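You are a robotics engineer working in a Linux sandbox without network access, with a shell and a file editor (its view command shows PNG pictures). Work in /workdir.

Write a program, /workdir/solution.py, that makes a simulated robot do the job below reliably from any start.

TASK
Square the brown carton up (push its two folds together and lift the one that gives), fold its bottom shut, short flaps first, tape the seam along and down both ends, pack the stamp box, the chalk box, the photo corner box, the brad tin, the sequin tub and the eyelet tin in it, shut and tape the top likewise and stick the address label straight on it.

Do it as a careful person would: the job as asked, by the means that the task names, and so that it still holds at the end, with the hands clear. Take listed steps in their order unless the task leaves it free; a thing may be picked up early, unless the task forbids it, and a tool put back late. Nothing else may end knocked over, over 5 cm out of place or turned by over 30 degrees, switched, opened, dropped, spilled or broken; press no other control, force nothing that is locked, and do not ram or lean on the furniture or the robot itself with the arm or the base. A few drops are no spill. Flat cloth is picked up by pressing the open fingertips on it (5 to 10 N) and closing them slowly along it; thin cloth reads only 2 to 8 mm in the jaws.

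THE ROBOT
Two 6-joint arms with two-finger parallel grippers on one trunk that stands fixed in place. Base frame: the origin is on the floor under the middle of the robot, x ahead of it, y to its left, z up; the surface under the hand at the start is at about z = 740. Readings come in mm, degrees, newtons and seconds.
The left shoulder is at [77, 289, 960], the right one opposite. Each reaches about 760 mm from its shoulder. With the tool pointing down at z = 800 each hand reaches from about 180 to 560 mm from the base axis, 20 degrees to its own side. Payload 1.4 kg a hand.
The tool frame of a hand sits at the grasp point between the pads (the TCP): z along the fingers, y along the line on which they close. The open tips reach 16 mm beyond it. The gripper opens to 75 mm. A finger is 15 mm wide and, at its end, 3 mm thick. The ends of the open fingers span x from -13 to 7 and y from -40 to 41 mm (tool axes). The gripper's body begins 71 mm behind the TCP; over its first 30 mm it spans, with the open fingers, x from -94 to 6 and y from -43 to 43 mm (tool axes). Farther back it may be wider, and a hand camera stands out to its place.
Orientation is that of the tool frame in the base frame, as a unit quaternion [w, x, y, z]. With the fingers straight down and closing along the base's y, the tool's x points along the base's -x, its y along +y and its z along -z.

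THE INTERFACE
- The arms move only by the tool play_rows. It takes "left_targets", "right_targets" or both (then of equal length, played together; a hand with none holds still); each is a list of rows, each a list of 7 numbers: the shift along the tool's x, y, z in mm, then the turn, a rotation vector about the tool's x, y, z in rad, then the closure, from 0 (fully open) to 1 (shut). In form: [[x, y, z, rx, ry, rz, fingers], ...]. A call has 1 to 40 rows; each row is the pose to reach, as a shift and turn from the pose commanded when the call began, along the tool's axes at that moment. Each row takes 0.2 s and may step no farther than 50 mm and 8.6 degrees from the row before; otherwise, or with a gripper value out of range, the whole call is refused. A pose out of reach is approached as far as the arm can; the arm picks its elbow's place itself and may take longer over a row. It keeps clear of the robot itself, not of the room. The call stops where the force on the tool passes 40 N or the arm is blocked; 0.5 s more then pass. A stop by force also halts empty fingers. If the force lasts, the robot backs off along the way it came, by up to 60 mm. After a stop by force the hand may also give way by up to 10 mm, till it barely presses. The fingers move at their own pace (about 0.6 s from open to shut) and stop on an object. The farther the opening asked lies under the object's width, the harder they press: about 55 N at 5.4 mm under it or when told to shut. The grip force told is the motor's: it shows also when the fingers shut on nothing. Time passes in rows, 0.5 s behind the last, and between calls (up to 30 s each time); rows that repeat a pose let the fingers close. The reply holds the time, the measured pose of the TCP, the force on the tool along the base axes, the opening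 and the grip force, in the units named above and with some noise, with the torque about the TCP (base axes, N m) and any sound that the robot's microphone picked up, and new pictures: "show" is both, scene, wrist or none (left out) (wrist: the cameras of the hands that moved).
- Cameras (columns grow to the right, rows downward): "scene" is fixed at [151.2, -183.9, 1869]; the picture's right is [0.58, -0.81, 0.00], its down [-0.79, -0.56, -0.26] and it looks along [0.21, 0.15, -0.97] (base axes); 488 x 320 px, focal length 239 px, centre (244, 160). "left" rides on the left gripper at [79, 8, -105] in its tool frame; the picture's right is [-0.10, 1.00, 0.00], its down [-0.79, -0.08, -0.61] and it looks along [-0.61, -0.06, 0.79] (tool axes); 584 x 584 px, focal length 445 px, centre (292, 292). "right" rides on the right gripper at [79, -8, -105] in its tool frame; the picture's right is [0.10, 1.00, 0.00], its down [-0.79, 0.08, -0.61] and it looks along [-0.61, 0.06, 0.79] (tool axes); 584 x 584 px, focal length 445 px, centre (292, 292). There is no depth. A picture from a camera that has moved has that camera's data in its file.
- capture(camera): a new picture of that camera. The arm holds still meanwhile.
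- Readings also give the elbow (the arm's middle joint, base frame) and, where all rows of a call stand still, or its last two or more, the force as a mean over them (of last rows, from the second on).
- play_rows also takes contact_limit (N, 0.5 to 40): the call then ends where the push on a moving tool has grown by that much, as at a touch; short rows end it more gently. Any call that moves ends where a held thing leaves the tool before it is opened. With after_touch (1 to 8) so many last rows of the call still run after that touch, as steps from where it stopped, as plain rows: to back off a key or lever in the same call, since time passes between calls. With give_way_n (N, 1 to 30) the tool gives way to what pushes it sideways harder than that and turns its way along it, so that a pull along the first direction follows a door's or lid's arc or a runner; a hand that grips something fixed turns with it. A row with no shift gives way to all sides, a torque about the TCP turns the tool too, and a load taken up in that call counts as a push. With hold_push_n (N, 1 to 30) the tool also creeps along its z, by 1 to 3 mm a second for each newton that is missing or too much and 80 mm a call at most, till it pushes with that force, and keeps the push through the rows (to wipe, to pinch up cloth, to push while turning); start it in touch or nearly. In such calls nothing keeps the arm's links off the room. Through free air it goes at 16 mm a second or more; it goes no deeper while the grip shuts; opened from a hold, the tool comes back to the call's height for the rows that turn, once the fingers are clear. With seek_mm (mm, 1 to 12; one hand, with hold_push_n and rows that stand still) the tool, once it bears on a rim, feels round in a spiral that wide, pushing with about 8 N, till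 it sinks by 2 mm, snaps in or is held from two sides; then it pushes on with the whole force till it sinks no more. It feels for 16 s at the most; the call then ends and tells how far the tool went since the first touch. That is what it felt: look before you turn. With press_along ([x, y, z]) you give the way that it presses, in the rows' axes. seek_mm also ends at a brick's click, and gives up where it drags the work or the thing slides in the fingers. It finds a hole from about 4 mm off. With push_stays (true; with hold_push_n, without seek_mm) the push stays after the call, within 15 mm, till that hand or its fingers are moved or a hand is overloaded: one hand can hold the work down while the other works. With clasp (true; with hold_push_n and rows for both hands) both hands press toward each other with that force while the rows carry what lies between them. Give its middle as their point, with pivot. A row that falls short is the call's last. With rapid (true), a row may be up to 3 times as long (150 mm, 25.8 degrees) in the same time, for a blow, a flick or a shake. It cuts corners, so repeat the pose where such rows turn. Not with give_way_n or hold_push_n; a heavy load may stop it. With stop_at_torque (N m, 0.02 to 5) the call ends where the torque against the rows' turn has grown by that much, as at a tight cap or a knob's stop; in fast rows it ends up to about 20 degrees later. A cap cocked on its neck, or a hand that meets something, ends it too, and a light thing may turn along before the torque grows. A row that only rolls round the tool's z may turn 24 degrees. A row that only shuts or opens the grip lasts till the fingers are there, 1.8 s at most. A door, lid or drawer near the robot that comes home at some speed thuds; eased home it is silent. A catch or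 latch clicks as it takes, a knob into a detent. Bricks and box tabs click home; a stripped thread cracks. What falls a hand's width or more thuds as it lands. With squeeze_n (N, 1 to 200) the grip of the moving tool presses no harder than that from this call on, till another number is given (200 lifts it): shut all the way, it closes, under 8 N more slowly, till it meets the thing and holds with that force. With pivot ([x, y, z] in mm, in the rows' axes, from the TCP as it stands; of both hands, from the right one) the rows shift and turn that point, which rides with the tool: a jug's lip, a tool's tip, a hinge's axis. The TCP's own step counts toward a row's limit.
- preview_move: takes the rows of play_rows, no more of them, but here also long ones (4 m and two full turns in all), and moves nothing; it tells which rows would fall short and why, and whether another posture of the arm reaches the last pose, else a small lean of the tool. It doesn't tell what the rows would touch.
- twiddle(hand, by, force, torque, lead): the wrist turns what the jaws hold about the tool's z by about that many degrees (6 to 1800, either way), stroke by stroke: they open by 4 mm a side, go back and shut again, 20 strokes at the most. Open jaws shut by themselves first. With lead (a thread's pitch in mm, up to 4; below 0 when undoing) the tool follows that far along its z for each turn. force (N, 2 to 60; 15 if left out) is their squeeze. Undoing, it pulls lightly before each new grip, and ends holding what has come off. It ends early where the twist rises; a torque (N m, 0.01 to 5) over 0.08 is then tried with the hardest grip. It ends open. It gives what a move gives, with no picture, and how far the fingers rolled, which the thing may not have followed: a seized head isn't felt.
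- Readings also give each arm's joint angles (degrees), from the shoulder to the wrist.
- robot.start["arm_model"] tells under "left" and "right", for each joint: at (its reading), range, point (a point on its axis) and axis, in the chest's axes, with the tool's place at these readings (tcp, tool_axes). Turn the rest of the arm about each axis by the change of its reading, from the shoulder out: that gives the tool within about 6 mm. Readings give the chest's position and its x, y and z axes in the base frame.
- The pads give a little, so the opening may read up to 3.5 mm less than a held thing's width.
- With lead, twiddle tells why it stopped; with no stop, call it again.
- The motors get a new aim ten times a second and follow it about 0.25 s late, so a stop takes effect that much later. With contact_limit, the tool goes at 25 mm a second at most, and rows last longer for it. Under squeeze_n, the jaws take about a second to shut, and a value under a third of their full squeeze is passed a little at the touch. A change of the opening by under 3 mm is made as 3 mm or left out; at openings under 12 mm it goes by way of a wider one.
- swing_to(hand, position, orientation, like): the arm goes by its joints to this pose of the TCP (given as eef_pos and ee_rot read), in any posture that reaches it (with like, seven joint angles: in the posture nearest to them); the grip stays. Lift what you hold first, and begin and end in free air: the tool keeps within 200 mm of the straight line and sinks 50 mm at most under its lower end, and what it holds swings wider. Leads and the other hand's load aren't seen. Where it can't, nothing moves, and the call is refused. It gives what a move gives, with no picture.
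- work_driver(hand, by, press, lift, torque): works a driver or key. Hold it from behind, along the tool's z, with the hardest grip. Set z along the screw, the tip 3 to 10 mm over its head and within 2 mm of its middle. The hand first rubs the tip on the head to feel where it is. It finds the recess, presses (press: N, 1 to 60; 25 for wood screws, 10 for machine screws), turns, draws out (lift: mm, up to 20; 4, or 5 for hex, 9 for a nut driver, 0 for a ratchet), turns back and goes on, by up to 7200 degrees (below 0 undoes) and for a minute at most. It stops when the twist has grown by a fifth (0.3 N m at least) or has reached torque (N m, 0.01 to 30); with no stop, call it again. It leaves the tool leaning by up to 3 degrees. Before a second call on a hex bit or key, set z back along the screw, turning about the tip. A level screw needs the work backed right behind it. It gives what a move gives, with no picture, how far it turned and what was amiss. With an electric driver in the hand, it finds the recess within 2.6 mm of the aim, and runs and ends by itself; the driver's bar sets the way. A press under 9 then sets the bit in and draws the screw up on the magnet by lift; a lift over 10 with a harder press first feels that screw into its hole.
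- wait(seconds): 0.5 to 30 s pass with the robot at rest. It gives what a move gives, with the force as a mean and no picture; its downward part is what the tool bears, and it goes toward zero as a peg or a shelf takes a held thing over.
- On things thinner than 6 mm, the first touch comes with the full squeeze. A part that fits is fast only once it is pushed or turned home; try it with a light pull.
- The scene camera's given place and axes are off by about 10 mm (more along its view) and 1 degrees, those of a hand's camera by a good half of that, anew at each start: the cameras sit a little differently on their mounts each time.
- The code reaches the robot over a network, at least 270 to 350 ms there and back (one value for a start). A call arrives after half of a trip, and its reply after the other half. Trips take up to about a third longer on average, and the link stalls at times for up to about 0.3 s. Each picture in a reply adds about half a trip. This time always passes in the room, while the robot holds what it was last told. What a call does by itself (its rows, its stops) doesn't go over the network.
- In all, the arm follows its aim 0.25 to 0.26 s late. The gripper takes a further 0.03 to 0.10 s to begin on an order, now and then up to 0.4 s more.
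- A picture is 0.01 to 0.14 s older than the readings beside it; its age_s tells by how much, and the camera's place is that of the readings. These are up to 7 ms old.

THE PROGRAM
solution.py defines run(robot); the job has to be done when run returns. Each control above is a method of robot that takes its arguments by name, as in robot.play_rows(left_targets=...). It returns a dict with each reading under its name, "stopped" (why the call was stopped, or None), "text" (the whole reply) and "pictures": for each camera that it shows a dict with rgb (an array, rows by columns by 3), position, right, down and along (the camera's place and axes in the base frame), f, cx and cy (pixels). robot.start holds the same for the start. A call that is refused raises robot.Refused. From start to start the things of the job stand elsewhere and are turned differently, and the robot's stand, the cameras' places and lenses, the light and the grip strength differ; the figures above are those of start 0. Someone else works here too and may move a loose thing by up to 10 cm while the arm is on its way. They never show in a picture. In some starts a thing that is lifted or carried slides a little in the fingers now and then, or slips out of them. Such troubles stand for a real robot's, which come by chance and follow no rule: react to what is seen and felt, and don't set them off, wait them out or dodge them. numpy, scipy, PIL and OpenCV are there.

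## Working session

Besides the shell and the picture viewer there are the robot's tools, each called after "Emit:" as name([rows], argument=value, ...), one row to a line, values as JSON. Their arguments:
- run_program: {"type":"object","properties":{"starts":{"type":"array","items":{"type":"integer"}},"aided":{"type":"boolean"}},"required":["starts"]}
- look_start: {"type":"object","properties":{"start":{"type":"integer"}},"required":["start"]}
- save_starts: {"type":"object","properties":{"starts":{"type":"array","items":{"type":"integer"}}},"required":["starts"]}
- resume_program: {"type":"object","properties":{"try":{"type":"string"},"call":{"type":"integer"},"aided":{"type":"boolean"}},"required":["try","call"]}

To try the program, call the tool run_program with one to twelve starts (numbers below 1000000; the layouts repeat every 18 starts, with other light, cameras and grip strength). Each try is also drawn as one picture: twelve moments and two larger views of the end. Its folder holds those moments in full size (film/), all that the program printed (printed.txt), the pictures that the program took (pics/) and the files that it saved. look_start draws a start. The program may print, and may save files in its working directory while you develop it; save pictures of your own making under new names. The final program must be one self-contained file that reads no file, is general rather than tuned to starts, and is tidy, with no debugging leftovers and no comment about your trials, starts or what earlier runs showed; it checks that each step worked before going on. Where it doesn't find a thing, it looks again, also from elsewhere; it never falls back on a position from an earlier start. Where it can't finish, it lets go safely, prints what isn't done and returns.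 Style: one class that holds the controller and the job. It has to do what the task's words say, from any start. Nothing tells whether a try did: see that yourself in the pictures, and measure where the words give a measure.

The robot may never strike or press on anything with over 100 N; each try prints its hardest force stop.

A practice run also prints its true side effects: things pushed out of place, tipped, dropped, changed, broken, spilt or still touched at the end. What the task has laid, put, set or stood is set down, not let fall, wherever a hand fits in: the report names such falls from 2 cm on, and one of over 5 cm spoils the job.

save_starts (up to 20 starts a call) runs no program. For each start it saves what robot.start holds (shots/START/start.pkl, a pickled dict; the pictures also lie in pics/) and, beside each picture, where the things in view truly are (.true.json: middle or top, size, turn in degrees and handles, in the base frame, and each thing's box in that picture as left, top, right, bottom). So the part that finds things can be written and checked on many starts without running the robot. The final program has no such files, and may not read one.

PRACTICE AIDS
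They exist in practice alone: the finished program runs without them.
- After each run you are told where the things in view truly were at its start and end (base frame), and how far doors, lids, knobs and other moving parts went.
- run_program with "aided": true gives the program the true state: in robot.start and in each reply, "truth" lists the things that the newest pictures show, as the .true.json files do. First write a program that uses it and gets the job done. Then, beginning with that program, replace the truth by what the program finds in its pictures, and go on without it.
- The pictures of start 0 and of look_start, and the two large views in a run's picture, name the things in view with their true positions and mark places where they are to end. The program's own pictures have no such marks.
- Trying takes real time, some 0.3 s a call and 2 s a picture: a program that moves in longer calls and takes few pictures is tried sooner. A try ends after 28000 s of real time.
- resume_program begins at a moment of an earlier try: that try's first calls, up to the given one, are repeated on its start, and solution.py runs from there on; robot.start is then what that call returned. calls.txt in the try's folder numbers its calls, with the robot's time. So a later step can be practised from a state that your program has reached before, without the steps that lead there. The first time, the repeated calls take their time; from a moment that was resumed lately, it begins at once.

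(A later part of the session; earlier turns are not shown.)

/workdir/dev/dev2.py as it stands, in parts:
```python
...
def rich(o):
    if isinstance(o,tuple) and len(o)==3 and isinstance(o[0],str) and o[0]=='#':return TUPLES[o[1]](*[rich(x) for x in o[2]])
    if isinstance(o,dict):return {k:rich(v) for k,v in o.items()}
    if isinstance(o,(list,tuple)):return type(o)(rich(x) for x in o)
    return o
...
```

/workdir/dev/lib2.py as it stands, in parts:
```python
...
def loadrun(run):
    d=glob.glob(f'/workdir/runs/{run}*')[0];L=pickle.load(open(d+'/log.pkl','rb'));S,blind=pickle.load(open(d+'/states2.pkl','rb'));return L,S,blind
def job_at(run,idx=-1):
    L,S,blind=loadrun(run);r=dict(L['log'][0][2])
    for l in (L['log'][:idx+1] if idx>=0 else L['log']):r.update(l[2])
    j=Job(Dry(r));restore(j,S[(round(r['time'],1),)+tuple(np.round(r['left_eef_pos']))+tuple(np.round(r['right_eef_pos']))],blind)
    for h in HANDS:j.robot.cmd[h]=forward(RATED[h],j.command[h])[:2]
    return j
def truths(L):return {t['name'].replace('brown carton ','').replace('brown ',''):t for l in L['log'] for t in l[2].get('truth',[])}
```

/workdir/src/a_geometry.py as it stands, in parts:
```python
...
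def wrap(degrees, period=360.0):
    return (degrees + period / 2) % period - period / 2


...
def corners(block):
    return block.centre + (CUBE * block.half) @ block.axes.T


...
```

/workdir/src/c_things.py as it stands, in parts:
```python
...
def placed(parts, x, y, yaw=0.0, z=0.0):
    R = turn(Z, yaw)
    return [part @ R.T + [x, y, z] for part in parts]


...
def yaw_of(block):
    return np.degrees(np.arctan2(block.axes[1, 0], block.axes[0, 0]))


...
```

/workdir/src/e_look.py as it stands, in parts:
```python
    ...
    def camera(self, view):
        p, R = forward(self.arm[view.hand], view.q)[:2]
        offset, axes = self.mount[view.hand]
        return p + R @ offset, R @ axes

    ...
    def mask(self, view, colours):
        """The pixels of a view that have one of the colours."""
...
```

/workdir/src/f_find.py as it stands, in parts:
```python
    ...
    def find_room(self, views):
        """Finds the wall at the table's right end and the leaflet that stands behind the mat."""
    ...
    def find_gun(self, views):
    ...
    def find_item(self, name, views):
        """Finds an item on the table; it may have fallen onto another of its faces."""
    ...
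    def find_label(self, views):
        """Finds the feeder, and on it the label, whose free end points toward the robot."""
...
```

```bash
cd /workdir; cat src/e_look.py src/f_find.py
```

```text
    # ------------------------------------------------------------------- sight

    def snap(self, hand):
        picture = self.note(self.robot.capture(camera=hand))["pictures"][hand]
        if hand not in self.mount:
            p, R = self.read_pose(hand)
            axes = np.column_stack([picture["right"], picture["down"], picture["along"]])
            self.mount[hand] = (np.array(picture["position"]) - p) @ R, R.T @ axes
        lens = picture["f"], picture["cx"], picture["cy"]
        return View(hand, self.links(hand), np.asarray(picture["rgb"]), lens, self.body(OTHER[hand]), {})

    def camera(self, view):
        p, R = forward(self.arm[view.hand], view.q)[:2]
        offset, axes = self.mount[view.hand]
        return p + R @ offset, R @ axes

    def look(self, hand, target, distance, azimuth, elevation):
        """A view of a target, as nearly from the wished direction as the room allows; the fingers stay out of its way."""
        room, offset = self.room(hand, 0.0), self.mount[hand][0]

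        def pose(x):
            ray = turn(Z, x[0]) @ vec(cos(x[1]), 0, -sin(x[1]))
            R = turn(ray, x[3]) @ down(x[0], 65 - x[1])
            return target - x[2] * ray - R @ offset, R

        def score(x):
            return min(room(*pose(x)), 35) - 0.3 * np.hypot(x[0] - azimuth, x[1] - elevation) - 0.05 * np.hypot(x[2] - distance, x[3])
        best = climb(score, (azimuth, elevation, distance, 0), (20, 15, 30, 30), self.random, 15)[0]
        self.travel(hand, *pose(best), 0.0)
        return self.snap(hand)

    def mask(self, view, colours):
        """The pixels of a view that have one of the colours."""
        if not view.masks:
            red, blue, bright = tints(view.rgb)
            red, blue = red - self.cast[view.hand][0], blue - self.cast[view.hand][1]
            strength, direction = np.hypot(red, blue), np.degrees(np.arctan2(blue, red))
            for name, (least, most, way, tolerance) in COLOURS.items():
                view.masks[name] = (strength > least) & (strength < most) & (np.abs(wrap(direction - way)) < tolerance) & (bright > 25)
            lit = np.percentile(bright[~self.blind[view.hand]], 75)
            view.masks["paper"] = (strength < 9) & (bright > 0.68 * lit)
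            view.masks["slate"] = (strength < 14) & (bright < 0.48 * lit)
            view.masks["glare"] = view.rgb.min(axis=2) > 247
        return np.any([view.masks[name] for name in colours], axis=0)

    def unhidden(self, view, rays, ignore):
        """Which rays of a view meet neither the robot nor a known thing other than those to ignore."""
        eye = self.camera(view)[0]
        blocks = [b for name, b in self.blocks.items() if not name.startswith(ignore + ("table", "wall"))] + ROBOT_BLOCKS[:1]
        balls = view.other[:, :3] - eye
        distance = np.linalg.norm(balls, axis=1)
        past_arm = rays @ balls.T < np.sqrt(np.maximum(distance ** 2 - (view.other[:, 3] + 8) ** 2, 0))
        return (outside(rays, eye, [corners(block) for block in blocks]) > 0.004) & (past_arm.all(axis=1) | ("arm" in ignore))

    def footprint(self, views, colours, height, ignore):
        """Where the pixels of some colours lie if they are at a height, and the area that each stands for."""
        points, areas = [], []
        for view in views:
            eye, axes = self.camera(view)
            pixels = np.argwhere((self.mask(view, colours) & ~self.blind[view.hand])[::3, ::3])[:, ::-1] * 3.0
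            rays = rays_of(view, pixels) @ axes.T
            rays = rays[(rays[:, 2] < -0.3) & self.unhidden(view, rays, ignore)]
            distance = (height - eye[2]) / rays[:, 2]
            points.append((eye + rays * distance[:, None])[:, :2])
            areas.append((3 * distance / view.lens[0]) ** 2)
        return np.vstack(points), np.concatenate(areas)

    def spot(self, views, colours, height, size, ignore):
        """The place on the table where the views show most of some colours within a patch of that size."""
        points, areas = self.footprint(views, colours, height, ignore)
        right_end = self.blocks["wall"].centre[1] + self.blocks["wall"].half[1]
        cells = np.arange(self.mat[0] - MAT_HALF[0] - 40, 850, 8.0), np.arange(right_end, 800, 8.0)
        votes = ndimage.gaussian_filter(np.histogram2d(*points.T, cells, weights=areas)[0], size / 24, mode="constant")
        return vec(*(edges[i] + 4 for edges, i in zip(cells, np.unravel_index(np.argmax(votes), votes.shape))))

    def evidence(self, view, parts, leeway, colours, ignore):
        """Rays round some parts with how much each speaks for the thing, and rays along the border of its colours."""
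        eye, axes = self.camera(view)
        mask = ndimage.binary_opening(ndimage.binary_closing(self.mask(view, colours), iterations=2))
        grid = np.argwhere(~self.blind[view.hand][::3, ::3])[:, ::-1] * 3
        slack = leeway / np.linalg.norm(np.vstack(parts).mean(axis=0) - eye)

        def nearby(pixels):
            rays = rays_of(view, pixels) @ axes.T
            keep = outside(rays, eye, [np.vstack(parts)]) < slack
            keep[keep] = self.unhidden(view, rays[keep], ignore)
            return pixels[keep], rays[keep]
        pixels, rays = nearby(grid)
        some = self.random.permutation(len(rays))[:2000]
        u, v = pixels[some].T
        bare = self.mask(view, [name for name in ("wood", "mat") if name not in colours])
        votes = np.where(self.mask(view, ["glare"])[v, u], 0, np.where(mask[v, u], 1, np.where(bare[v, u], -1, -0.2)))
        edge = nearby(border(view.rgb, mask, ~self.blind[view.hand], 1500, self.random))[1][:300]
        return eye, rays[some], votes * np.sqrt(len(rays) / max(len(some), 1)), edge

    def fit(self, views, shape, starts, spread, colours, ignore, leeway=25.0):
        """Fits the outline of a shape, a function from parameters to convex parts, to the views.

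        Gives the parameters, and how well the outline and the colours agree, from 0 to 1.
        """
        seen = [self.evidence(view, shape(starts[0]), leeway + 2 * spread[0], colours, ignore) for view in views]
        seen = sorted(seen, key=lambda sight: -np.maximum(sight[2], 0).sum())[:5]

        def overlap(x):
            parts = shape(x)
            return sum(votes @ np.clip(0.5 - 100 * outside(rays, eye, parts), 0, 1) for eye, rays, votes, _ in seen)

        def misses(x):
            parts = shape(x)
            return np.concatenate([445 * outside(edge, eye, parts) for eye, _, _, edge in seen])
        best = max((climb(overlap, start, spread, self.random, 4 + 2 * len(spread), 25) for start in starts), key=lambda found: found[1])[0]
        best = settle(misses, best, np.array(spread) / 10, (4, 3, 2, 1.5, 1.5))
        beyond = np.concatenate([outside(rays, eye, shape(best)) * np.linalg.norm(shape(best)[0][0] - eye) for eye, rays, _, _ in seen])
        votes = np.concatenate([sight[2] for sight in seen])
        right, wrong = votes[(votes > 0) & (beyond < 1)], votes[np.where(votes > 0, (beyond > 1) & (beyond < leeway), beyond < -1)]
        return best, right.sum() / (right.sum() + np.abs(wrong).sum() + 20)

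    # ------------------------------------------------------------- calibration

    def survey(self):
        """Views of the whole table from postures that turn every joint, with the hands high above it."""
        self.blocks["unknown near"] = Block(vec(500, 0, 800), np.eye(3), vec(400, 900, 60))
        self.blocks["unknown far"] = Block(vec(750, 0, 900), np.eye(3), vec(200, 900, 150))
        outer, inner = sorted(HANDS, key=lambda hand: -SIDE[hand] * self.aim[hand].p[1])
        views = []
        self.rest(outer)
        for hand in (inner, outer):
            postures = np.radians(SURVEY_POSTURES) * ([-1, 1, 1, 1, -1, -1] if hand == "left" else 1)
            poses = [forward(RATED[hand], q)[:2] for q in postures]
            poses += [(vec(x, SIDE[hand] * y, z), down(SIDE[hand] * yaw, tilt)) for x, y, z, yaw, tilt in SURVEY_SIDES]
            for pose in poses:
                self.travel(hand, *pose, 0.0)
                views.append(self.snap(hand))
        del self.blocks["unknown near"], self.blocks["unknown far"]
        return views

    def rest(self, hand):
        self.travel(hand, vec(260, SIDE[hand] * 340, 965), down(0, -5))

    def meet_camera(self, hand, views):
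        """Learns a camera's colour cast and what its gripper hides; gives the rays to the open fingertips."""
        red, blue, bright = np.array([tints(view.rgb) for view in views]).transpose(1, 0, 2, 3)
        green = (red < -35) & (blue < -5) & (bright > 50)
        if green.sum() < 5000:
            raise Trouble("the cutting mat is not in sight")
        self.cast[hand] = vec(np.median(red[green]), np.median(blue[green])) - MAT_TINT
        peak = np.sort(bright, axis=0)[-2]
        patches = ndimage.label(ndimage.binary_opening(peak < 0.56 * np.median(peak[:200])))[0]
        gripper = np.isin(patches, patches[-60:][patches[-60:] > 0])
        self.blind[hand] = ndimage.binary_dilation(gripper, iterations=3)
        tips = []
        for first in (90, 292):
            v, u = np.nonzero(gripper[:, first:first + 202])
            tips.append((first + u[v < v.min() + 5].mean(), v[v < v.min() + 5].mean()))
        return rays_of(views[0], np.array(tips))

    def calibrate(self, views):
        """Finds the errors of both arms and cameras, with the places of the mat and the flat carton, from the mat's outline."""
        tips = {hand: self.meet_camera(hand, [view for view in views if view.hand == hand]) for hand in HANDS}
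        mounts, edges = dict(self.mount), []
        for view in views:
            green = ndimage.binary_opening(ndimage.binary_closing(self.mask(view, ["mat"]), iterations=3), iterations=2)
            lit = green & (view.rgb[..., 1] > 0.62 * np.median(view.rgb[green, 1] if green.any() else 0))
            clear = ndimage.binary_dilation(lit, iterations=7) & ~self.blind[view.hand]
            edges.append(rays_of(view, border(view.rgb, green, clear, 150, self.random)))
        mat = rectangle_round(self.footprint(views, ["mat"], MAT_TOP, ())[0])
        card = self.footprint(views, ["card"], MAT_TOP + 10, ())[0]
        flat = rectangle_round(card[np.linalg.norm(card - mat[:2], axis=1) < 260]) - [0, 0, 90]
        flat_parts = carton_parts(Carton(0, 0, 0, ON_SIDE, FLAT_SKEW, OPEN, OPEN))
        flat_parts = [flat_parts[0]] + [np.vstack(flat_parts[i:i + 2]) for i in (1, 3, 5, 7)]

        def misses(x):
            found = []
            for hand, errors in zip(HANDS, x[6:].reshape(2, -1)):
                self.arm[hand] = arm_with_errors(hand, errors[:11])
                offset, axes = self.mount[hand] = mounts[hand][0] + mounts[hand][1] @ errors[11:14], mounts[hand][1] @ turn(errors[14:])
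                seen = (OPEN_FINGERTIPS - offset) @ axes
                found += [110 * (seen / np.linalg.norm(seen, axis=1)[:, None] - tips[hand])[:, :2].ravel()] * 16
            under, over = placed([cuboid(*np.outer(MAT_HALF, (-1, 1)), (TABLE, MAT_TOP))], *x[:3]), placed(flat_parts, *x[3:6])
            for view, edge in zip(views, edges):
                eye, axes = self.camera(view)
                rays = edge @ axes.T
                found.append(445 * np.maximum(outside(rays, eye, under), -outside(rays, eye, over)))
            return np.concatenate(found)
        leeway = np.r_[99, 99, 5, 99, 99, 30, np.tile(USUAL_ERRORS, 2)] / 2.5
        best = settle(misses, np.r_[mat, flat, np.zeros(34)], leeway, (80, 60, 40, 25, 15, 10, 6, 4, 3, 2, 1.5, 1.5))
        agreement = np.mean(np.abs(misses(best)) < 2)
        if agreement < 0.65:
            self.arm, self.mount = dict(RATED), mounts
            raise Trouble("the views of the mat do not agree")
        for hand in HANDS:
            self.anchor(hand)
        self.mat = best[:3]
        self.set_box(Carton(*best[3:6], ON_SIDE, FLAT_SKEW, OPEN, OPEN))

    def set_box(self, box):
        self.box = box
        self.blocks.update(panels(box))

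    # ---------------------------------------------------------- finding things

    def find_room(self, views):
        """Finds the wall at the table's right end and the leaflet that stands behind the mat."""
        x, y = self.mat[:2]
        table = lambda end: [cuboid((x - 120, x + 200), (end[0], y - 300), (TABLE - 1, TABLE))]
        end = self.fit(views, table, [(y - 550,)], (100,), ["wood"], ())[0][0]
        self.blocks["wall"] = Block(vec(500, end - 100, 1000), np.eye(3), vec(900, 100, 900))
        face = lambda place: [corners(leaflet_block(*place))[:4]]
        place = self.fit(views, face, [(x + 240, y, 0)], (35, 40, 8), ["paper"], ())[0]
        self.blocks["leaflet"] = leaflet_block(*place)

    def find_gun(self, views):
        colours, ignore = ["red", "tape"], ("gun",)
        roll = self.spot(views, ["red"], GUN_HEIGHT + 25, 75, ignore)
        shape = lambda x: placed(GUN_PARTS, *(x[:2] - (turn(Z, x[2]) @ vec(130, 25.5, 0))[:2]), x[2], GUN_HEIGHT)
        (x, y, yaw), quality = self.fit(views, shape, [(*roll, yaw) for yaw in (0, 90, 180, 270)], (25, 25, 30), colours, ignore, 130)
        if quality > 0.5:
            self.gun = vec(*(vec(x, y, 0) - turn(Z, yaw) @ vec(130, 25.5, 0))[:2], wrap(yaw))
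            self.blocks["gun"] = gun_block(*self.gun)
        return quality > 0.5

    def find_item(self, name, views):
        """Finds an item on the table; it may have fallen onto another of its faces."""
        colour, size = ITEMS[name]
        x, y = self.spot(views, [colour], TABLE + size[2] / 2, size[0], (name,))
        is_round = size[0] == size[1]
        solid = drum(0, 0, size[0] / 2, 0, size[2]) if is_round else cuboid(*np.outer(size[:2], (-0.5, 0.5)), (0, size[2]))
        starts = [(x, y)] if is_round else [(x, y, yaw) for yaw in (0, 60, 120)]
        place, quality = self.fit(views, lambda at: placed([solid], *at, z=TABLE), starts, (12, 12, 20)[:len(starts[0])], [colour], (name,))
        if quality > 0.55:
            self.blocks[name] = Block(vec(*place[:2], TABLE + size[2] / 2), turn(Z, 0 if is_round else place[2]), size / 2)
        return quality > 0.55

    def find_label(self, views):
        """Finds the feeder, and on it the label, whose free end points toward the robot."""
        ignore = ("feeder",)
        x, y = self.spot(views, ["slate"], TABLE + 45, 120, ignore)
        solid = cuboid(*np.outer(FEEDER_HALF[:2], (-1, 1)), (TABLE, LABEL_HEIGHT))
        (x, y, yaw), quality = self.fit(views, lambda at: placed([solid], *at), [(x, y, 0), (x, y, 45)], (20, 20, 15), ["slate"], ignore)
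        if quality < 0.5:
            return False
        yaw = wrap(yaw, 90)
        self.blocks["feeder"] = Block(vec(x, y, TABLE + FEEDER_HALF[2]), turn(Z, yaw), FEEDER_HALF)
        sheet = cuboid(*np.outer(LABEL_HALF, (-1, 1)), (LABEL_HEIGHT,))
        start = vec(*(vec(x, y, 0) - FEEDER_BEHIND_LABEL * heading(yaw))[:2], yaw)
        place, quality = self.fit(views, lambda at: placed([sheet], *at), [start], (4, 4, 3), ["paper"], ignore, 8)
        self.label = place if quality > 0.5 else None
        return quality > 0.5
```

```bash
cd /workdir/dev; cat mk2.sh dev2.py lib2.py g1.py
```

```text
#!/bin/bash
cd /workdir/dev; cat ../src/[a-y]_*.py dev2.py "$@" > /workdir/solution.py; python3 -m py_compile /workdir/solution.py

import pickle, time, traceback
np.set_printoptions(precision=1,suppress=True,linewidth=170)
A=vec
TUPLES={'Aim':Aim,'Block':Block,'Arm':Arm,'Carton':Carton,'View':View}
def plain(o):
    if isinstance(o,tuple) and hasattr(o,'_fields'):return ('#',type(o).__name__,[({} if f=='masks' else plain(x)) for f,x in zip(o._fields,o)])
    if isinstance(o,dict):return {k:plain(v) for k,v in o.items()}
    if isinstance(o,(list,tuple)):return type(o)(plain(x) for x in o)
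    return o
def rich(o):
    if isinstance(o,tuple) and len(o)==3 and isinstance(o[0],str) and o[0]=='#':return TUPLES[o[1]](*[rich(x) for x in o[2]])
    if isinstance(o,dict):return {k:rich(v) for k,v in o.items()}
    if isinstance(o,(list,tuple)):return type(o)(rich(x) for x in o)
    return o
def dump(j,full=False):return pickle.dumps(plain({k:v for k,v in j.__dict__.items() if k not in('robot','reading') and (full or k!='blind')}))
class Logged:
    def __init__(s,robot):s.r=robot;s.start=robot.start;s.Refused=robot.Refused;s.log=[('start',{},robot.start)];s.n=0;s.states={};s.fits=[];s.views=[];s.T={}
    def __getattr__(s,name):
        f=getattr(s.r,name)
        def call(**kw):
            s.snap();r=f(**kw);s.n+=1;s.log.append((name,kw,{k:v for k,v in r.items() if k!='pictures'}))
            for t in r.get('truth',[]):s.T[t['name'].replace('brown carton ','').replace('brown ','')]=dict(t,n=s.n)
            ex=[l for l in r['text'].split('\n') if not l.startswith(('stops so far','time','left_','right_','chest','left joints','right joints','pictures'))]
            if ex and name!='capture':print('  TEXT',s.n,' | '.join(ex)[:200])
            return r
        return call
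    def snap(s):s.states[s.key()]=dump(s.j)
    def key(s):r=s.j.reading;return (round(r['time'],1),)+tuple(np.round(r['left_eef_pos']))+tuple(np.round(r['right_eef_pos']))
    def save(s):
        s.snap();pickle.dump((s.states,{h:np.packbits(b) for h,b in s.j.blind.items()}),open('states2.pkl','wb'));pickle.dump(dict(log=s.log,views=s.views),open('log.pkl','wb'))
def restore(j,state,blind):
    j.__dict__.update(rich(pickle.loads(state)));j.blind={h:np.unpackbits(b)[:584*584].reshape(584,584)>0 for h,b in blind.items()}
_snap=Job.snap
def snap(j,hand):
    v=_snap(j,hand)
    if isinstance(j.robot,Logged):j.robot.views.append((j.robot.n,plain(v),dump(j),j.reading.get('truth')))
    return v
Job.snap=snap
def run(robot):
    robot=Logged(robot);j=Job(robot);robot.j=j;j.resumed=False
    if robot.start['time']>0:
        import glob
        k=np.array(robot.key());best=(9,None)
        for f in sorted(glob.glob('/workdir/runs/*/states2.pkl'))[::-1]:
            S,blind=pickle.load(open(f,'rb'))
            for kk,v in S.items():
                d=np.abs(np.array(kk)-k).max()
                if d<best[0]:best=(d,v,blind,f)
            if best[0]<1.1:break
        if best[1] is None:print('NO STATE')
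        else:restore(j,*best[1:3]);print('state',best[0],best[3]);j.resumed=True
    try:experiment(j)
    except Exception:print('\n'.join(l for l in traceback.format_exc().split('\n') if not l.startswith('    '))[-700:])
    robot.save()
import pickle,glob,sys,time
exec(compile(''.join(open(f).read() for f in sorted(glob.glob('/workdir/src/[a-y]_*.py'))+['/workdir/dev/dev2.py']),'ALL','exec'))
class Dry:
    Refused=RuntimeError
    def __init__(s,start):
        s.start=start;s.pics=start.get('pictures');s.r={k:v for k,v in start.items() if k not in('pictures','arm_model')};s.n=0;s.cmd={};s.q={};s.T={}
        for h in HANDS:
            w,x,y,z=start[h+'_ee_rot'];s.cmd[h]=(A(*start[h+'_eef_pos']),Rotation.from_quat([x,y,z,w]).as_matrix());s.q[h]=inverse(RATED[h],*s.cmd[h])[0]
    def play_rows(s,**k):
        s.n+=1
        for h in HANDS:
            if h+'_targets' in k:
                p0,R0=s.cmd[h]
                for r in np.array(k[h+'_targets']):
                    p,R=p0+R0@r[:3],R0@Rotation.from_rotvec(r[3:6]).as_matrix();qc=inverse(RATED[h],p,R)[0]-DROOP;L=lag_limit(qc)-BACKLASH;s.q[h]=np.clip(s.q[h],qc-L,qc+L)
                s.cmd[h]=(p,R);s.put(h,r[6]);n=len(k[h+'_targets'])
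        s.r['time']+=n*.2+.8
        return dict(s.r,stopped=None,text='',pictures={})
    def put(s,h,grip):
        p,R=forward(RATED[h],s.q[h])[:2];x,y,z,w=Rotation.from_matrix(R).as_quat();q=np.degrees(s.q[h])*([-1,1,1,1,1,-1] if h=='left' else [1,1,1,1,-1,1])+[0,0,90,0,90,0]
        s.r.update({h+'_eef_pos':list(p),h+'_ee_rot':[w,x,y,z],h+'_joint angles':list(np.insert(q,2,0)),h+'_width':75*(1-grip)})
    def capture(s,**k):s.n+=1;return dict(s.r,stopped=None,text='',pictures=s.pics)
    def wait(s,seconds):s.r['time']+=seconds;return s.capture()
def dry(n):return Job(Dry(pickle.load(open(f'/workdir/shots/{n}/start.pkl','rb'))))
def loadrun(run):
    d=glob.glob(f'/workdir/runs/{run}*')[0];L=pickle.load(open(d+'/log.pkl','rb'));S,blind=pickle.load(open(d+'/states2.pkl','rb'));return L,S,blind
def job_at(run,idx=-1):
    L,S,blind=loadrun(run);r=dict(L['log'][0][2])
    for l in (L['log'][:idx+1] if idx>=0 else L['log']):r.update(l[2])
    j=Job(Dry(r));restore(j,S[(round(r['time'],1),)+tuple(np.round(r['left_eef_pos']))+tuple(np.round(r['right_eef_pos']))],blind)
    for h in HANDS:j.robot.cmd[h]=forward(RATED[h],j.command[h])[:2]
    return j
def truths(L):return {t['name'].replace('brown carton ','').replace('brown ',''):t for l in L['log'] for t in l[2].get('truth',[])}
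def experiment(j):
    views=j.survey();j.calibrate(views);print(j.mat,j.box[:3])
```

Emit:
run_program(starts=[10,2,4], aided=true)

```text
start 10: the program ran to its end; ended at 82 s after 33 calls; force stops 0; side effects: none; picture: runs/099_start10/film.png
truly, at the start (base frame, mm): brown carton middle [425.0, 120.0, 743.0], turned -90.0 degrees; stamp box middle [292.0, -210.0, 756.0], turned -115.0 degrees; brown carton inside top [380.0, 120.0, 825.0], turned -90.0 degrees; chalk box middle [455.0, -221.0, 752.0], turned 52.0 degrees; photo corner box middle [447.0, -447.0, 757.0], turned -46.0 degrees; brad tin middle [598.0, -246.0, 752.0], turned -57.0 degrees; sequin tub middle [318.0, -399.0, 759.0], turned -71.0 degrees; eyelet tin middle [584.0, 459.0, 755.0], turned -74.0 degrees; address label middle [545.0, -358.0, 815.0], turned -90.0 degrees; brown carton left bottom flap middle [338.0, 150.0, 750.0], turned to 0.0 degrees (shut 90.0, open 0.0); brown carton front bottom flap middle [334.0, 120.0, 743.0], turned to 0.0 degrees (shut 90.0, open 0.0); brown carton left wall middle [425.0, 150.0, 750.0], turned to 2.0 degrees (shut 90.0, open 0.0); brown carton back bottom flap middle [334.0, -40.0, 753.0], turned to 0.0 degrees (shut 90.0, open 0.0); brown carton back wall middle [425.0, -40.0, 753.0], turned to 178.0 degrees (shut 90.0, open 0.0); brown carton left top flap middle [512.0, 150.0, 750.0], turned to 0.0 degrees (shut 90.0, open 0.0); brown carton front top flap middle [516.0, 120.0, 743.0], turned to 0.0 degrees (shut 90.0, open 0.0)
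truly, at the end (base frame, mm): brown carton middle [425.0, 120.0, 743.0], turned -90.0 degrees; stamp box middle [292.0, -210.0, 756.0], turned -115.0 degrees; brown carton inside top [380.0, 120.0, 825.0], turned -90.0 degrees; chalk box middle [455.0, -221.0, 752.0], turned 52.0 degrees; photo corner box middle [447.0, -447.0, 757.0], turned -46.0 degrees; brad tin middle [598.0, -246.0, 752.0], turned -57.0 degrees; sequin tub middle [318.0, -399.0, 759.0], turned -71.0 degrees; eyelet tin middle [584.0, 459.0, 755.0], turned -74.0 degrees; address label middle [545.0, -358.0, 815.0], turned -90.0 degrees; red tape gun middle [448.0, 323.0, 769.0], turned 0.0 degrees; brown carton left bottom flap middle [338.0, 150.0, 750.0], turned to 0.0 degrees (shut 90.0, open 0.0); brown carton front bottom flap middle [334.0, 120.0, 743.0], turned to 0.0 degrees (shut 90.0, open 0.0); brown carton left wall middle [425.0, 150.0, 750.0], turned to 2.0 degrees (shut 90.0, open 0.0); brown carton right bottom flap middle [338.0, -70.0, 746.0], turned to -0.0 degrees (shut 90.0, open 0.0); label feeder middle [571.0, -358.0, 777.0], turned -90.0 degrees; brown carton back bottom flap middle [334.0, -40.0, 753.0], turned to 0.0 degrees (shut 90.0, open 0.0)
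truly, parts that move: brown carton left bottom flap turns from 90 (shut) to 0 (open) degrees: 0 at the start, 0 to 0 on the way, 0 at the end; brown carton front bottom flap turns from 90 (shut) to 0 (open) degrees: 0 at the start, 0 to 0 on the way, 0 at the end; brown carton left wall turns from 90 (shut) to 0 (open) degrees: 2 at the start, 2 to 2 on the way, 2 at the end; brown carton back bottom flap turns from 90 (shut) to 0 (open) degrees: 0 at the start, 0 to 0 on the way, 0 at the end; brown carton back wall turns from 90 (shut) to 0 (open) degrees: 178 at the start, 178 to 178 on the way, 178 at the end; brown carton left top flap turns from 90 (shut) to 0 (open) degrees: 0 at the start, 0 to 0 on the way, 0 at the end; brown carton front top flap turns from 90 (shut) to 0 (open) degrees: 0 at the start, 0 to 0 on the way, 0 at the end; brown carton back top flap turns from 90 (shut) to 0 (open) degrees: 0 at the start, 0 to 0 on the way, 0 at the end
[423.4  40.4   0. ] (np.float64(423.8411426256053), np.float64(39.68857882731214), np.float64(-89.94134813900317))

start 2: the program ran to its end; ended at 80 s after 33 calls; force stops 0; side effects: none; picture: runs/099_start2/film.png
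truly, at the start (base frame, mm): brown carton middle [313.0, 27.0, 743.0], turned -100.0 degrees; brown carton inside top [269.0, 35.0, 825.0], turned -100.0 degrees; chalk box middle [492.0, -150.0, 752.0], turned 15.0 degrees; photo corner box middle [266.0, -284.0, 757.0], turned -134.0 degrees; brad tin middle [214.0, -496.0, 752.0], turned 18.0 degrees; sequin tub middle [471.0, -332.0, 759.0], turned 52.0 degrees; eyelet tin middle [498.0, 423.0, 755.0], turned -52.0 degrees; address label middle [412.0, -466.0, 815.0], turned -69.0 degrees; brown carton left wall middle [318.0, 57.0, 750.0], turned to 2.0 degrees (shut 90.0, open 0.0); brown carton left bottom flap middle [232.0, 73.0, 750.0], turned to 0.0 degrees (shut 90.0, open 0.0); brown carton front bottom flap middle [223.0, 44.0, 743.0], turned to 0.0 degrees (shut 90.0, open 0.0); brown carton left top flap middle [404.0, 41.0, 750.0], turned to 0.0 degrees (shut 90.0, open 0.0); brown carton front top flap middle [403.0, 11.0, 743.0], turned to 0.0 degrees (shut 90.0, open 0.0); brown carton back wall middle [284.0, -130.0, 753.0], turned to 178.0 degrees (shut 90.0, open 0.0); brown carton back bottom flap middle [194.0, -114.0, 753.0], turned to 0.0 degrees (shut 90.0, open 0.0); brown carton right wall middle [279.0, -160.0, 746.0], turned to 2.0 degrees (shut 90.0, open 0.0)
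truly, at the end (base frame, mm): brown carton middle [313.0, 27.0, 743.0], turned -100.0 degrees; stamp box middle [204.0, -378.0, 755.0], turned -36.0 degrees; brown carton inside top [269.0, 35.0, 825.0], turned -100.0 degrees; chalk box middle [492.0, -150.0, 752.0], turned 15.0 degrees; photo corner box middle [266.0, -284.0, 757.0], turned -134.0 degrees; brad tin middle [214.0, -496.0, 752.0], turned 18.0 degrees; sequin tub middle [471.0, -332.0, 759.0], turned 52.0 degrees; eyelet tin middle [498.0, 423.0, 755.0], turned -52.0 degrees; address label middle [412.0, -466.0, 815.0], turned -69.0 degrees; red tape gun middle [405.0, 291.0, 769.0], turned 3.0 degrees; label feeder middle [436.0, -457.0, 777.0], turned -69.0 degrees; brown carton right wall middle [279.0, -160.0, 746.0], turned to 2.0 degrees (shut 90.0, open 0.0); brown carton right top flap middle [365.0, -175.0, 746.0], turned to -0.0 degrees (shut 90.0, open 0.0); brown carton right bottom flap middle [193.0, -144.0, 746.0], turned to -0.0 degrees (shut 90.0, open 0.0); brown carton back wall middle [284.0, -130.0, 753.0], turned to 178.0 degrees (shut 90.0, open 0.0); brown carton back top flap middle [374.0, -146.0, 753.0], turned to 0.0 degrees (shut 90.0, open 0.0)
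truly, parts that move: brown carton left wall turns from 90 (shut) to 0 (open) degrees: 2 at the start, 2 to 2 on the way, 2 at the end; brown carton left bottom flap turns from 90 (shut) to 0 (open) degrees: 0 at the start, 0 to 0 on the way, 0 at the end; brown carton front bottom flap turns from 90 (shut) to 0 (open) degrees: 0 at the start, 0 to 0 on the way, 0 at the end; brown carton left top flap turns from 90 (shut) to 0 (open) degrees: 0 at the start, 0 to 0 on the way, 0 at the end; brown carton front top flap turns from 90 (shut) to 0 (open) degrees: 0 at the start, 0 to 0 on the way, 0 at the end; brown carton back wall turns from 90 (shut) to 0 (open) degrees: 178 at the start, 178 to 178 on the way, 178 at the end; brown carton back bottom flap turns from 90 (shut) to 0 (open) degrees: 0 at the start, 0 to 0 on the way, 0 at the end; brown carton right wall turns from 90 (shut) to 0 (open) degrees: 2 at the start, 2 to 2 on the way, 2 at the end
[322.9 -10.6   0.1] (np.float64(296.9362352331207), np.float64(-51.925110807309984), np.float64(-100.0856950230724))

start 4: the program ran to its end; ended at 78 s after 33 calls; force stops 0; side effects: none; picture: runs/099_start4/film.png
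truly, at the start (base frame, mm): brown carton middle [431.0, 120.0, 743.0], turned -91.0 degrees; stamp box middle [368.0, -372.0, 755.0], turned -114.0 degrees; brown carton inside top [386.0, 121.0, 825.0], turned -91.0 degrees; chalk box middle [536.0, -197.0, 751.0], turned -91.0 degrees; photo corner box middle [649.0, 14.0, 758.0], turned -108.0 degrees; brad tin middle [497.0, -379.0, 752.0], turned -57.0 degrees; sequin tub middle [464.0, -174.0, 759.0], turned 63.0 degrees; eyelet tin middle [569.0, 547.0, 755.0], turned 162.0 degrees; address label middle [600.0, -330.0, 815.0], turned -92.0 degrees; brown carton back bottom flap middle [335.0, -37.0, 753.0], turned to 0.0 degrees (shut 90.0, open 0.0); brown carton back wall middle [427.0, -40.0, 753.0], turned to 178.0 degrees (shut 90.0, open 0.0); brown carton left bottom flap middle [344.0, 153.0, 750.0], turned to 0.0 degrees (shut 90.0, open 0.0); brown carton front bottom flap middle [339.0, 123.0, 743.0], turned to 0.0 degrees (shut 90.0, open 0.0); brown carton left wall middle [431.0, 150.0, 750.0], turned to 2.0 degrees (shut 90.0, open 0.0); brown carton back top flap middle [518.0, -42.0, 753.0], turned to 0.0 degrees (shut 90.0, open 0.0); brown carton left top flap middle [519.0, 148.0, 750.0], turned to 0.0 degrees (shut 90.0, open 0.0)
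truly, at the end (base frame, mm): brown carton middle [431.0, 120.0, 743.0], turned -91.0 degrees; stamp box middle [368.0, -372.0, 755.0], turned -114.0 degrees; brown carton inside top [386.0, 121.0, 825.0], turned -91.0 degrees; chalk box middle [536.0, -197.0, 751.0], turned -91.0 degrees; photo corner box middle [649.0, 14.0, 758.0], turned -108.0 degrees; brad tin middle [497.0, -379.0, 752.0], turned -57.0 degrees; sequin tub middle [464.0, -174.0, 759.0], turned 63.0 degrees; eyelet tin middle [569.0, 547.0, 755.0], turned 162.0 degrees; address label middle [600.0, -330.0, 815.0], turned -92.0 degrees; brown carton left bottom flap middle [344.0, 153.0, 750.0], turned to 0.0 degrees (shut 90.0, open 0.0); red tape gun middle [469.0, 403.0, 769.0], turned 8.0 degrees; brown carton front bottom flap middle [339.0, 123.0, 743.0], turned to 0.0 degrees (shut 90.0, open 0.0); brown carton left wall middle [431.0, 150.0, 750.0], turned to 2.0 degrees (shut 90.0, open 0.0); brown carton right bottom flap middle [339.0, -67.0, 746.0], turned to -0.0 degrees (shut 90.0, open 0.0); brown carton back bottom flap middle [335.0, -37.0, 753.0], turned to 0.0 degrees (shut 90.0, open 0.0); brown carton left top flap middle [519.0, 148.0, 750.0], turned to 0.0 degrees (shut 90.0, open 0.0)
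truly, parts that move: brown carton back bottom flap turns from 90 (shut) to 0 (open) degrees: 0 at the start, 0 to 0 on the way, 0 at the end; brown carton back wall turns from 90 (shut) to 0 (open) degrees: 178 at the start, 178 to 178 on the way, 178 at the end; brown carton left bottom flap turns from 90 (shut) to 0 (open) degrees: 0 at the start, 0 to 0 on the way, 0 at the end; brown carton front bottom flap turns from 90 (shut) to 0 (open) degrees: 0 at the start, 0 to 0 on the way, 0 at the end; brown carton left wall turns from 90 (shut) to 0 (open) degrees: 2 at the start, 2 to 2 on the way, 2 at the end; brown carton back top flap turns from 90 (shut) to 0 (open) degrees: 0 at the start, 0 to 0 on the way, 0 at the end; brown carton left top flap turns from 90 (shut) to 0 (open) degrees: 0 at the start, 0 to 0 on the way, 0 at the end; brown carton right wall turns from 90 (shut) to 0 (open) degrees: 2 at the start, 2 to 2 on the way, 2 at the end
[472.2  90.    0. ] (np.float64(426.4223240422189), np.float64(39.53244333257997), np.float64(-91.31870838080985))
```

```bash
cd /workdir/dev; cat > t_find.py <<'E'
exec(open('lib2.py').read())
import pickle
def alltruth(run):
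    L,_,_=loadrun(run);T=truths(L)
    for v in L['views']:
        for t in v[3] or []:T[t['name'].replace('brown carton ','').replace('brown ','')]=t
    return T
for run in sys.argv[1:]:
    j=job_at(run);L,_,_=loadrun(run);V=[rich(v[1]) for v in L['views']];T=alltruth(run);t0=time.time()
    print('==',run,'mat',j.mat)
    j.find_room(V);print(' wall',round(j.blocks['wall'].centre[1]+100-j.mat[1]),'leaflet',j.blocks['leaflet'].centre[:2]-j.mat[:2],round(yaw_of(j.blocks['leaflet']),1),'t',round(time.time()-t0,1))
    ok=j.find_gun(V);t=T['red tape gun'];print(' gun',ok,j.gun,t.get('middle'),t.get('turn'),{k:v for k,v in t.items() if 'handle' in k},'t',round(time.time()-t0,1))
    ok=j.find_label(V);t=T['address label'];print(' label',ok,j.label,t['middle'],t['turn'] if 'turn' in t else t,'t',round(time.time()-t0,1))
    for n in ITEMS:
        ok=j.find_item(n,V);t=T[n];b=j.blocks.get(n);print(' ',n,ok,b and (b.centre-t['middle'],round(wrap(yaw_of(b)-t['turn'],180),1)),'t',round(time.time()-t0,1))
E
python3 - <<'E'
exec(open('/workdir/dev/lib2.py').read())
L,_,_=loadrun('099_start10');T=truths(L);print(T['red tape gun'],T['address label'],T['stamp box'],T.keys())
E
```

```text
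{'name': 'red tape gun', 'centre': [448.0, 323.0, 769.0], 'size': [307.0, 125.0, 58.0], 'yaw': 0.0, 'tilt': 0, 'foot_top_z': [740.0, 798.0], 'handles': [[355.0, 305.0, 769.0]]} {'name': 'address label', 'centre': [545.0, -358.0, 815.0], 'size': [76.0, 114.0, 0.0], 'yaw': -90.0, 'tilt': 0, 'foot_top_z': [814.0, 816.0]} {'name': 'stamp box', 'centre': [292.0, -210.0, 756.0], 'size': [78.0, 46.0, 30.0], 'yaw': -115.0, 'tilt': 1, 'foot_top_z': [740.0, 772.0]} dict_keys(['carton', 'stamp box', 'inside', 'chalk box', 'photo corner box', 'brad tin', 'sequin tub', 'eyelet tin', 'address label', 'left bottom flap', 'front bottom flap', 'left wall', 'back bottom flap', 'back wall', 'left top flap', 'front top flap', 'red tape gun', 'back top flap', 'label feeder', 'right wall', 'right bottom flap', 'right top flap'])
```

```bash
cd /workdir/dev; sed -i "s/t.get('middle'),t.get('turn')/t['handles'],t['yaw']/; s/,{k:v for k,v in t.items() if 'handle' in k}//; s/t\['middle'\],t\['turn'\] if 'turn' in t else t/t['centre'],t['yaw']+90/; s/t\['middle'\]/t['centre']/; s/t\['turn'\]/t['yaw']/" t_find.py; python3 t_find.py 099_start10 099_start2 099_start4
```

```text
== 099_start10 mat [423.4  40.4   0. ]
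 wall -581 leaflet [316.2   0.3] 0.3 t 2.3
 gun True [353.8 309.4  -1.5] [[355.0, 305.0, 769.0]] 0.0 t 3.8
 label True [ 544.4 -358.     0.3] [545.0, -358.0, 815.0] 0.0 t 4.8
  stamp box True (array([-1.1, -0.2, -1. ]), np.float64(0.1)) t 5.4
  chalk box True (array([-1.6,  0.4, -1. ]), np.float64(0.2)) t 6.0
  brad tin True (array([-0.1,  0.1,  0. ]), np.float64(57.0)) t 6.5
  eyelet tin True (array([0.5, 1. , 0. ]), np.float64(74.0)) t 6.9
  sequin tub True (array([-1.6, -0.2,  0. ]), np.float64(71.0)) t 7.3
  photo corner box True (array([-0.9, -0.8,  0. ]), np.float64(-0.2)) t 8.0
== 099_start2 mat [322.9 -10.6   0.1]
 wall -820 leaflet [357.7  18.5] 4.2 t 2.1
 gun True [309.7 272.2   2.3] [[313.0, 268.0, 769.0]] 3.0 t 3.6
 label True [ 411.3 -467.6   20.6] [412.0, -466.0, 815.0] 21.0 t 4.8
  stamp box True (array([-2.4, -0.8,  0. ]), np.float64(-0.3)) t 5.4
  chalk box True (array([-1.6, -0.5, -1. ]), np.float64(0.6)) t 6.0
  brad tin True (array([-2.3, -1.4,  0. ]), np.float64(-18.0)) t 6.5
  eyelet tin True (array([-2.9, -0.2,  0. ]), np.float64(52.0)) t 7.0
  sequin tub True (array([-1.9,  0.6,  0. ]), np.float64(-52.0)) t 7.5
  photo corner box True (array([-3. , -1.2,  0. ]), np.float64(-0.1)) t 8.2
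== 099_start4 mat [472.2  90.    0. ]
 wall -579 leaflet [370.9 -83. ] 11.6 t 2.3
 gun True [376.8 376.1   7.3] [[379.0, 373.0, 769.0]] 8.0 t 4.0
 label True [ 597.6 -330.7   -1.5] [600.0, -330.0, 815.0] -2.0 t 5.1
  stamp box True (array([-1.8, -0.4,  0. ]), np.float64(0.1)) t 5.7
  chalk box True (array([ 0.4, -0.3,  0. ]), np.float64(-0.3)) t 6.4
  brad tin True (array([-2.2, -0.5,  0. ]), np.float64(57.0)) t 6.9
  eyelet tin True (array([-1.1,  1.1,  0. ]), np.float64(18.0)) t 7.4
  sequin tub True (array([-1.5,  0.9,  0. ]), np.float64(-63.0)) t 7.9
  photo corner box True (array([-2.1,  0.3, -1. ]), np.float64(-1.0)) t 8.6
```

```bash
cd /workdir/dev; cat >> lib2.py <<'E'
def project(j,v,P):
    eye,ax=j.camera(v);s=(np.atleast_2d(P)-eye)@ax;f,cx,cy=v.lens
    return s[:,:2]/np.maximum(s[:,2:],1e-3)*f+[cx-.5,cy-.5],s[:,2]
EDG=[(a,b) for a in range(8) for b in range(a) if bin(a^b).count('1')==1]
def overlay(j,v,blocks=None,parts=(),mask=None):
    im=v.rgb.copy()
    if mask:m=j.mask(v,mask);im[m&~ndimage.binary_erosion(m)]=(255,0,255)
    for n,b in (j.blocks if blocks is None else blocks).items():
        if n=='table':continue
        C=corners(b)
        for a,c in EDG:
            uv,z=project(j,v,np.linspace(C[a],C[c],30));uv=uv[z>30]
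            if len(uv)>1:cv2.polylines(im,[np.round(np.clip(uv,-3000,3000)*8).astype(np.int32)],False,(0,255,255),1,cv2.LINE_AA,3)
    for p in parts:
        uv,z=project(j,v,p)
        if z.min()>20:cv2.polylines(im,[np.round(cv2.convexHull(uv.astype(np.float32))*8).astype(np.int32)],True,(0,0,255),1,cv2.LINE_AA,3)
    return im
def show(ims,cols=3,scale=.7,out='/workdir/v/a.png'):
    ims=[cv2.resize(i,None,fx=scale,fy=scale,interpolation=cv2.INTER_AREA) for i in ims];ims+=[ims[0]*0]*(-len(ims)%cols)
    cv2.imwrite(out,np.vstack([np.hstack(ims[i:i+cols]) for i in range(0,len(ims),cols)])[...,::-1])
def alltruth(run):
    L,_,_=loadrun(run);return truths(L)
def views_of(run):return [rich(v[1]) for v in loadrun(run)[0]['views']]
E
cat > t1.py <<'E'
exec(open('lib2.py').read())
run='099_start2';j=job_at(run);V=views_of(run);j.find_room(V);j.find_gun(V);j.find_label(V)
show([overlay(j,v,{k:b for k,b in j.blocks.items() if k in('leaflet','wall','feeder')},placed(GUN_PARTS,*j.gun,GUN_HEIGHT)) for v in V],4,.55)
E
python3 t1.py
```

```text
(no output)
```

View /workdir/v/a.png

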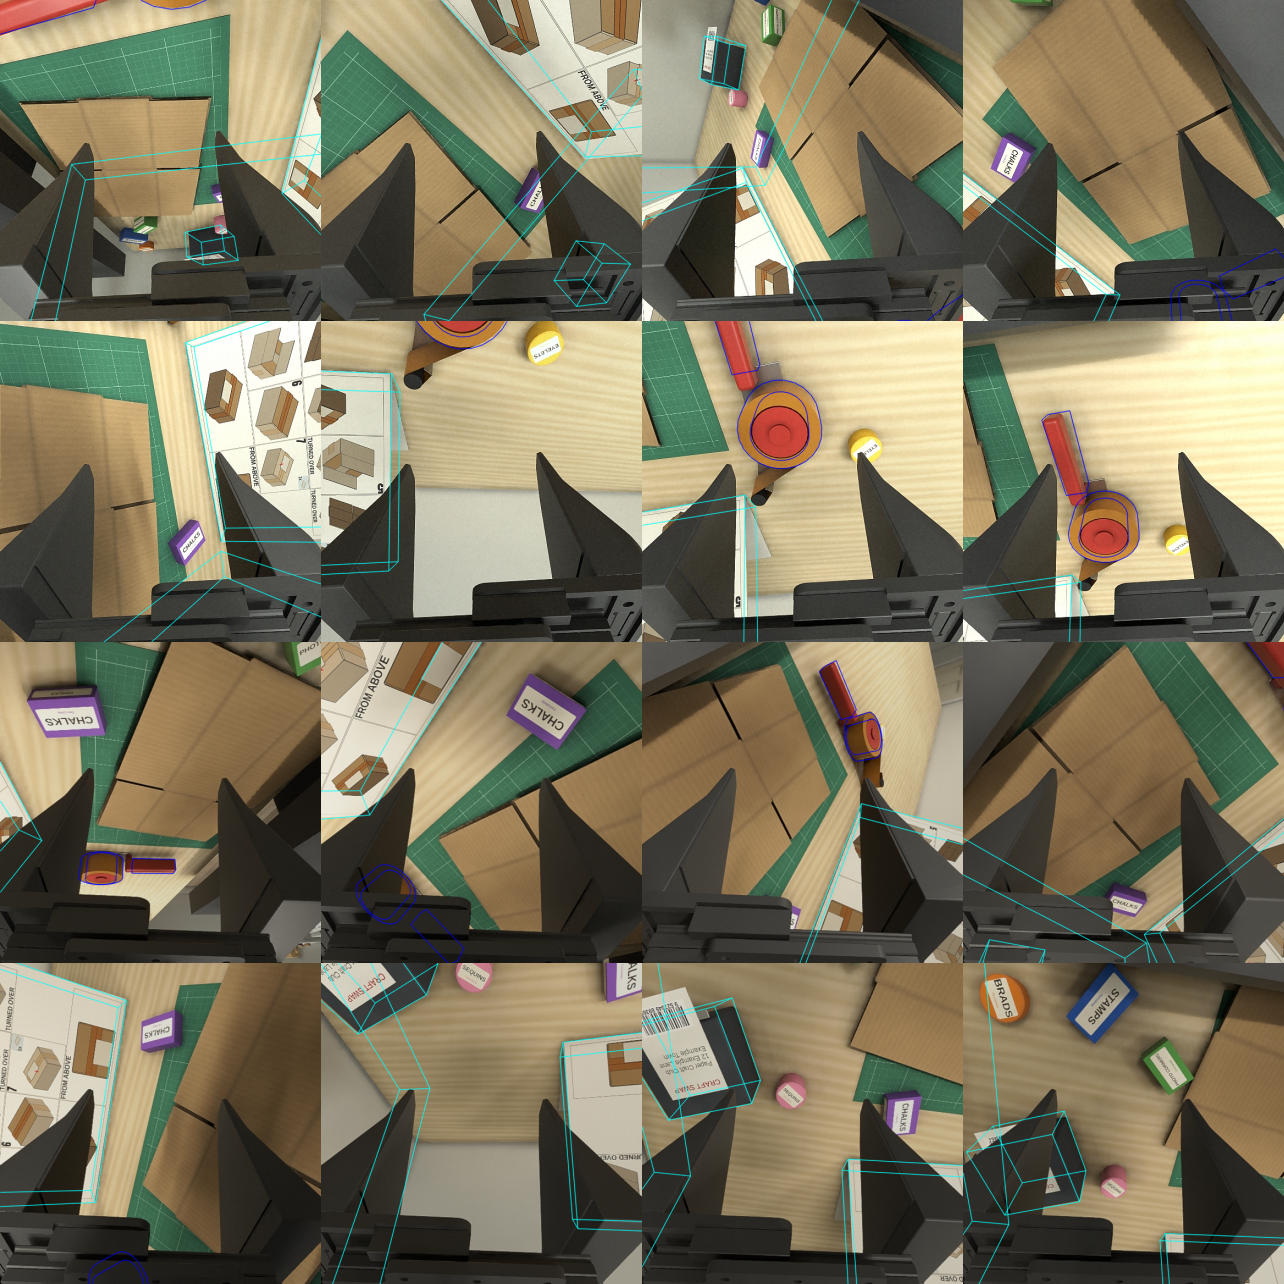

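```bash
cd /workdir/dev; cat > t1.py <<'E'
exec(open('lib2.py').read())
ims=[]
for run in('099_start2','099_start10'):
    j=job_at(run);V=views_of(run);t=alltruth(run)['red tape gun'];g=vec(*t['handles'][0][:2],t['yaw'])-[1.8,0,0]
    P=placed(GUN_PARTS,*g,GUN_HEIGHT)
    V=[v for v in V if v.hand=='left'][-2:]
    for v in V:
        uv=project(j,v,np.vstack(P))[0].mean(0).astype(int);im=np.pad(overlay(j,v,{},P),((200,200),(200,200),(0,0)))
        ims.append(im[uv[1]+200-190:uv[1]+200+130,uv[0]+200-130:uv[0]+200+110])
show(ims,4,1.5)
E
python3 t1.py
```

```text
(no output)
```

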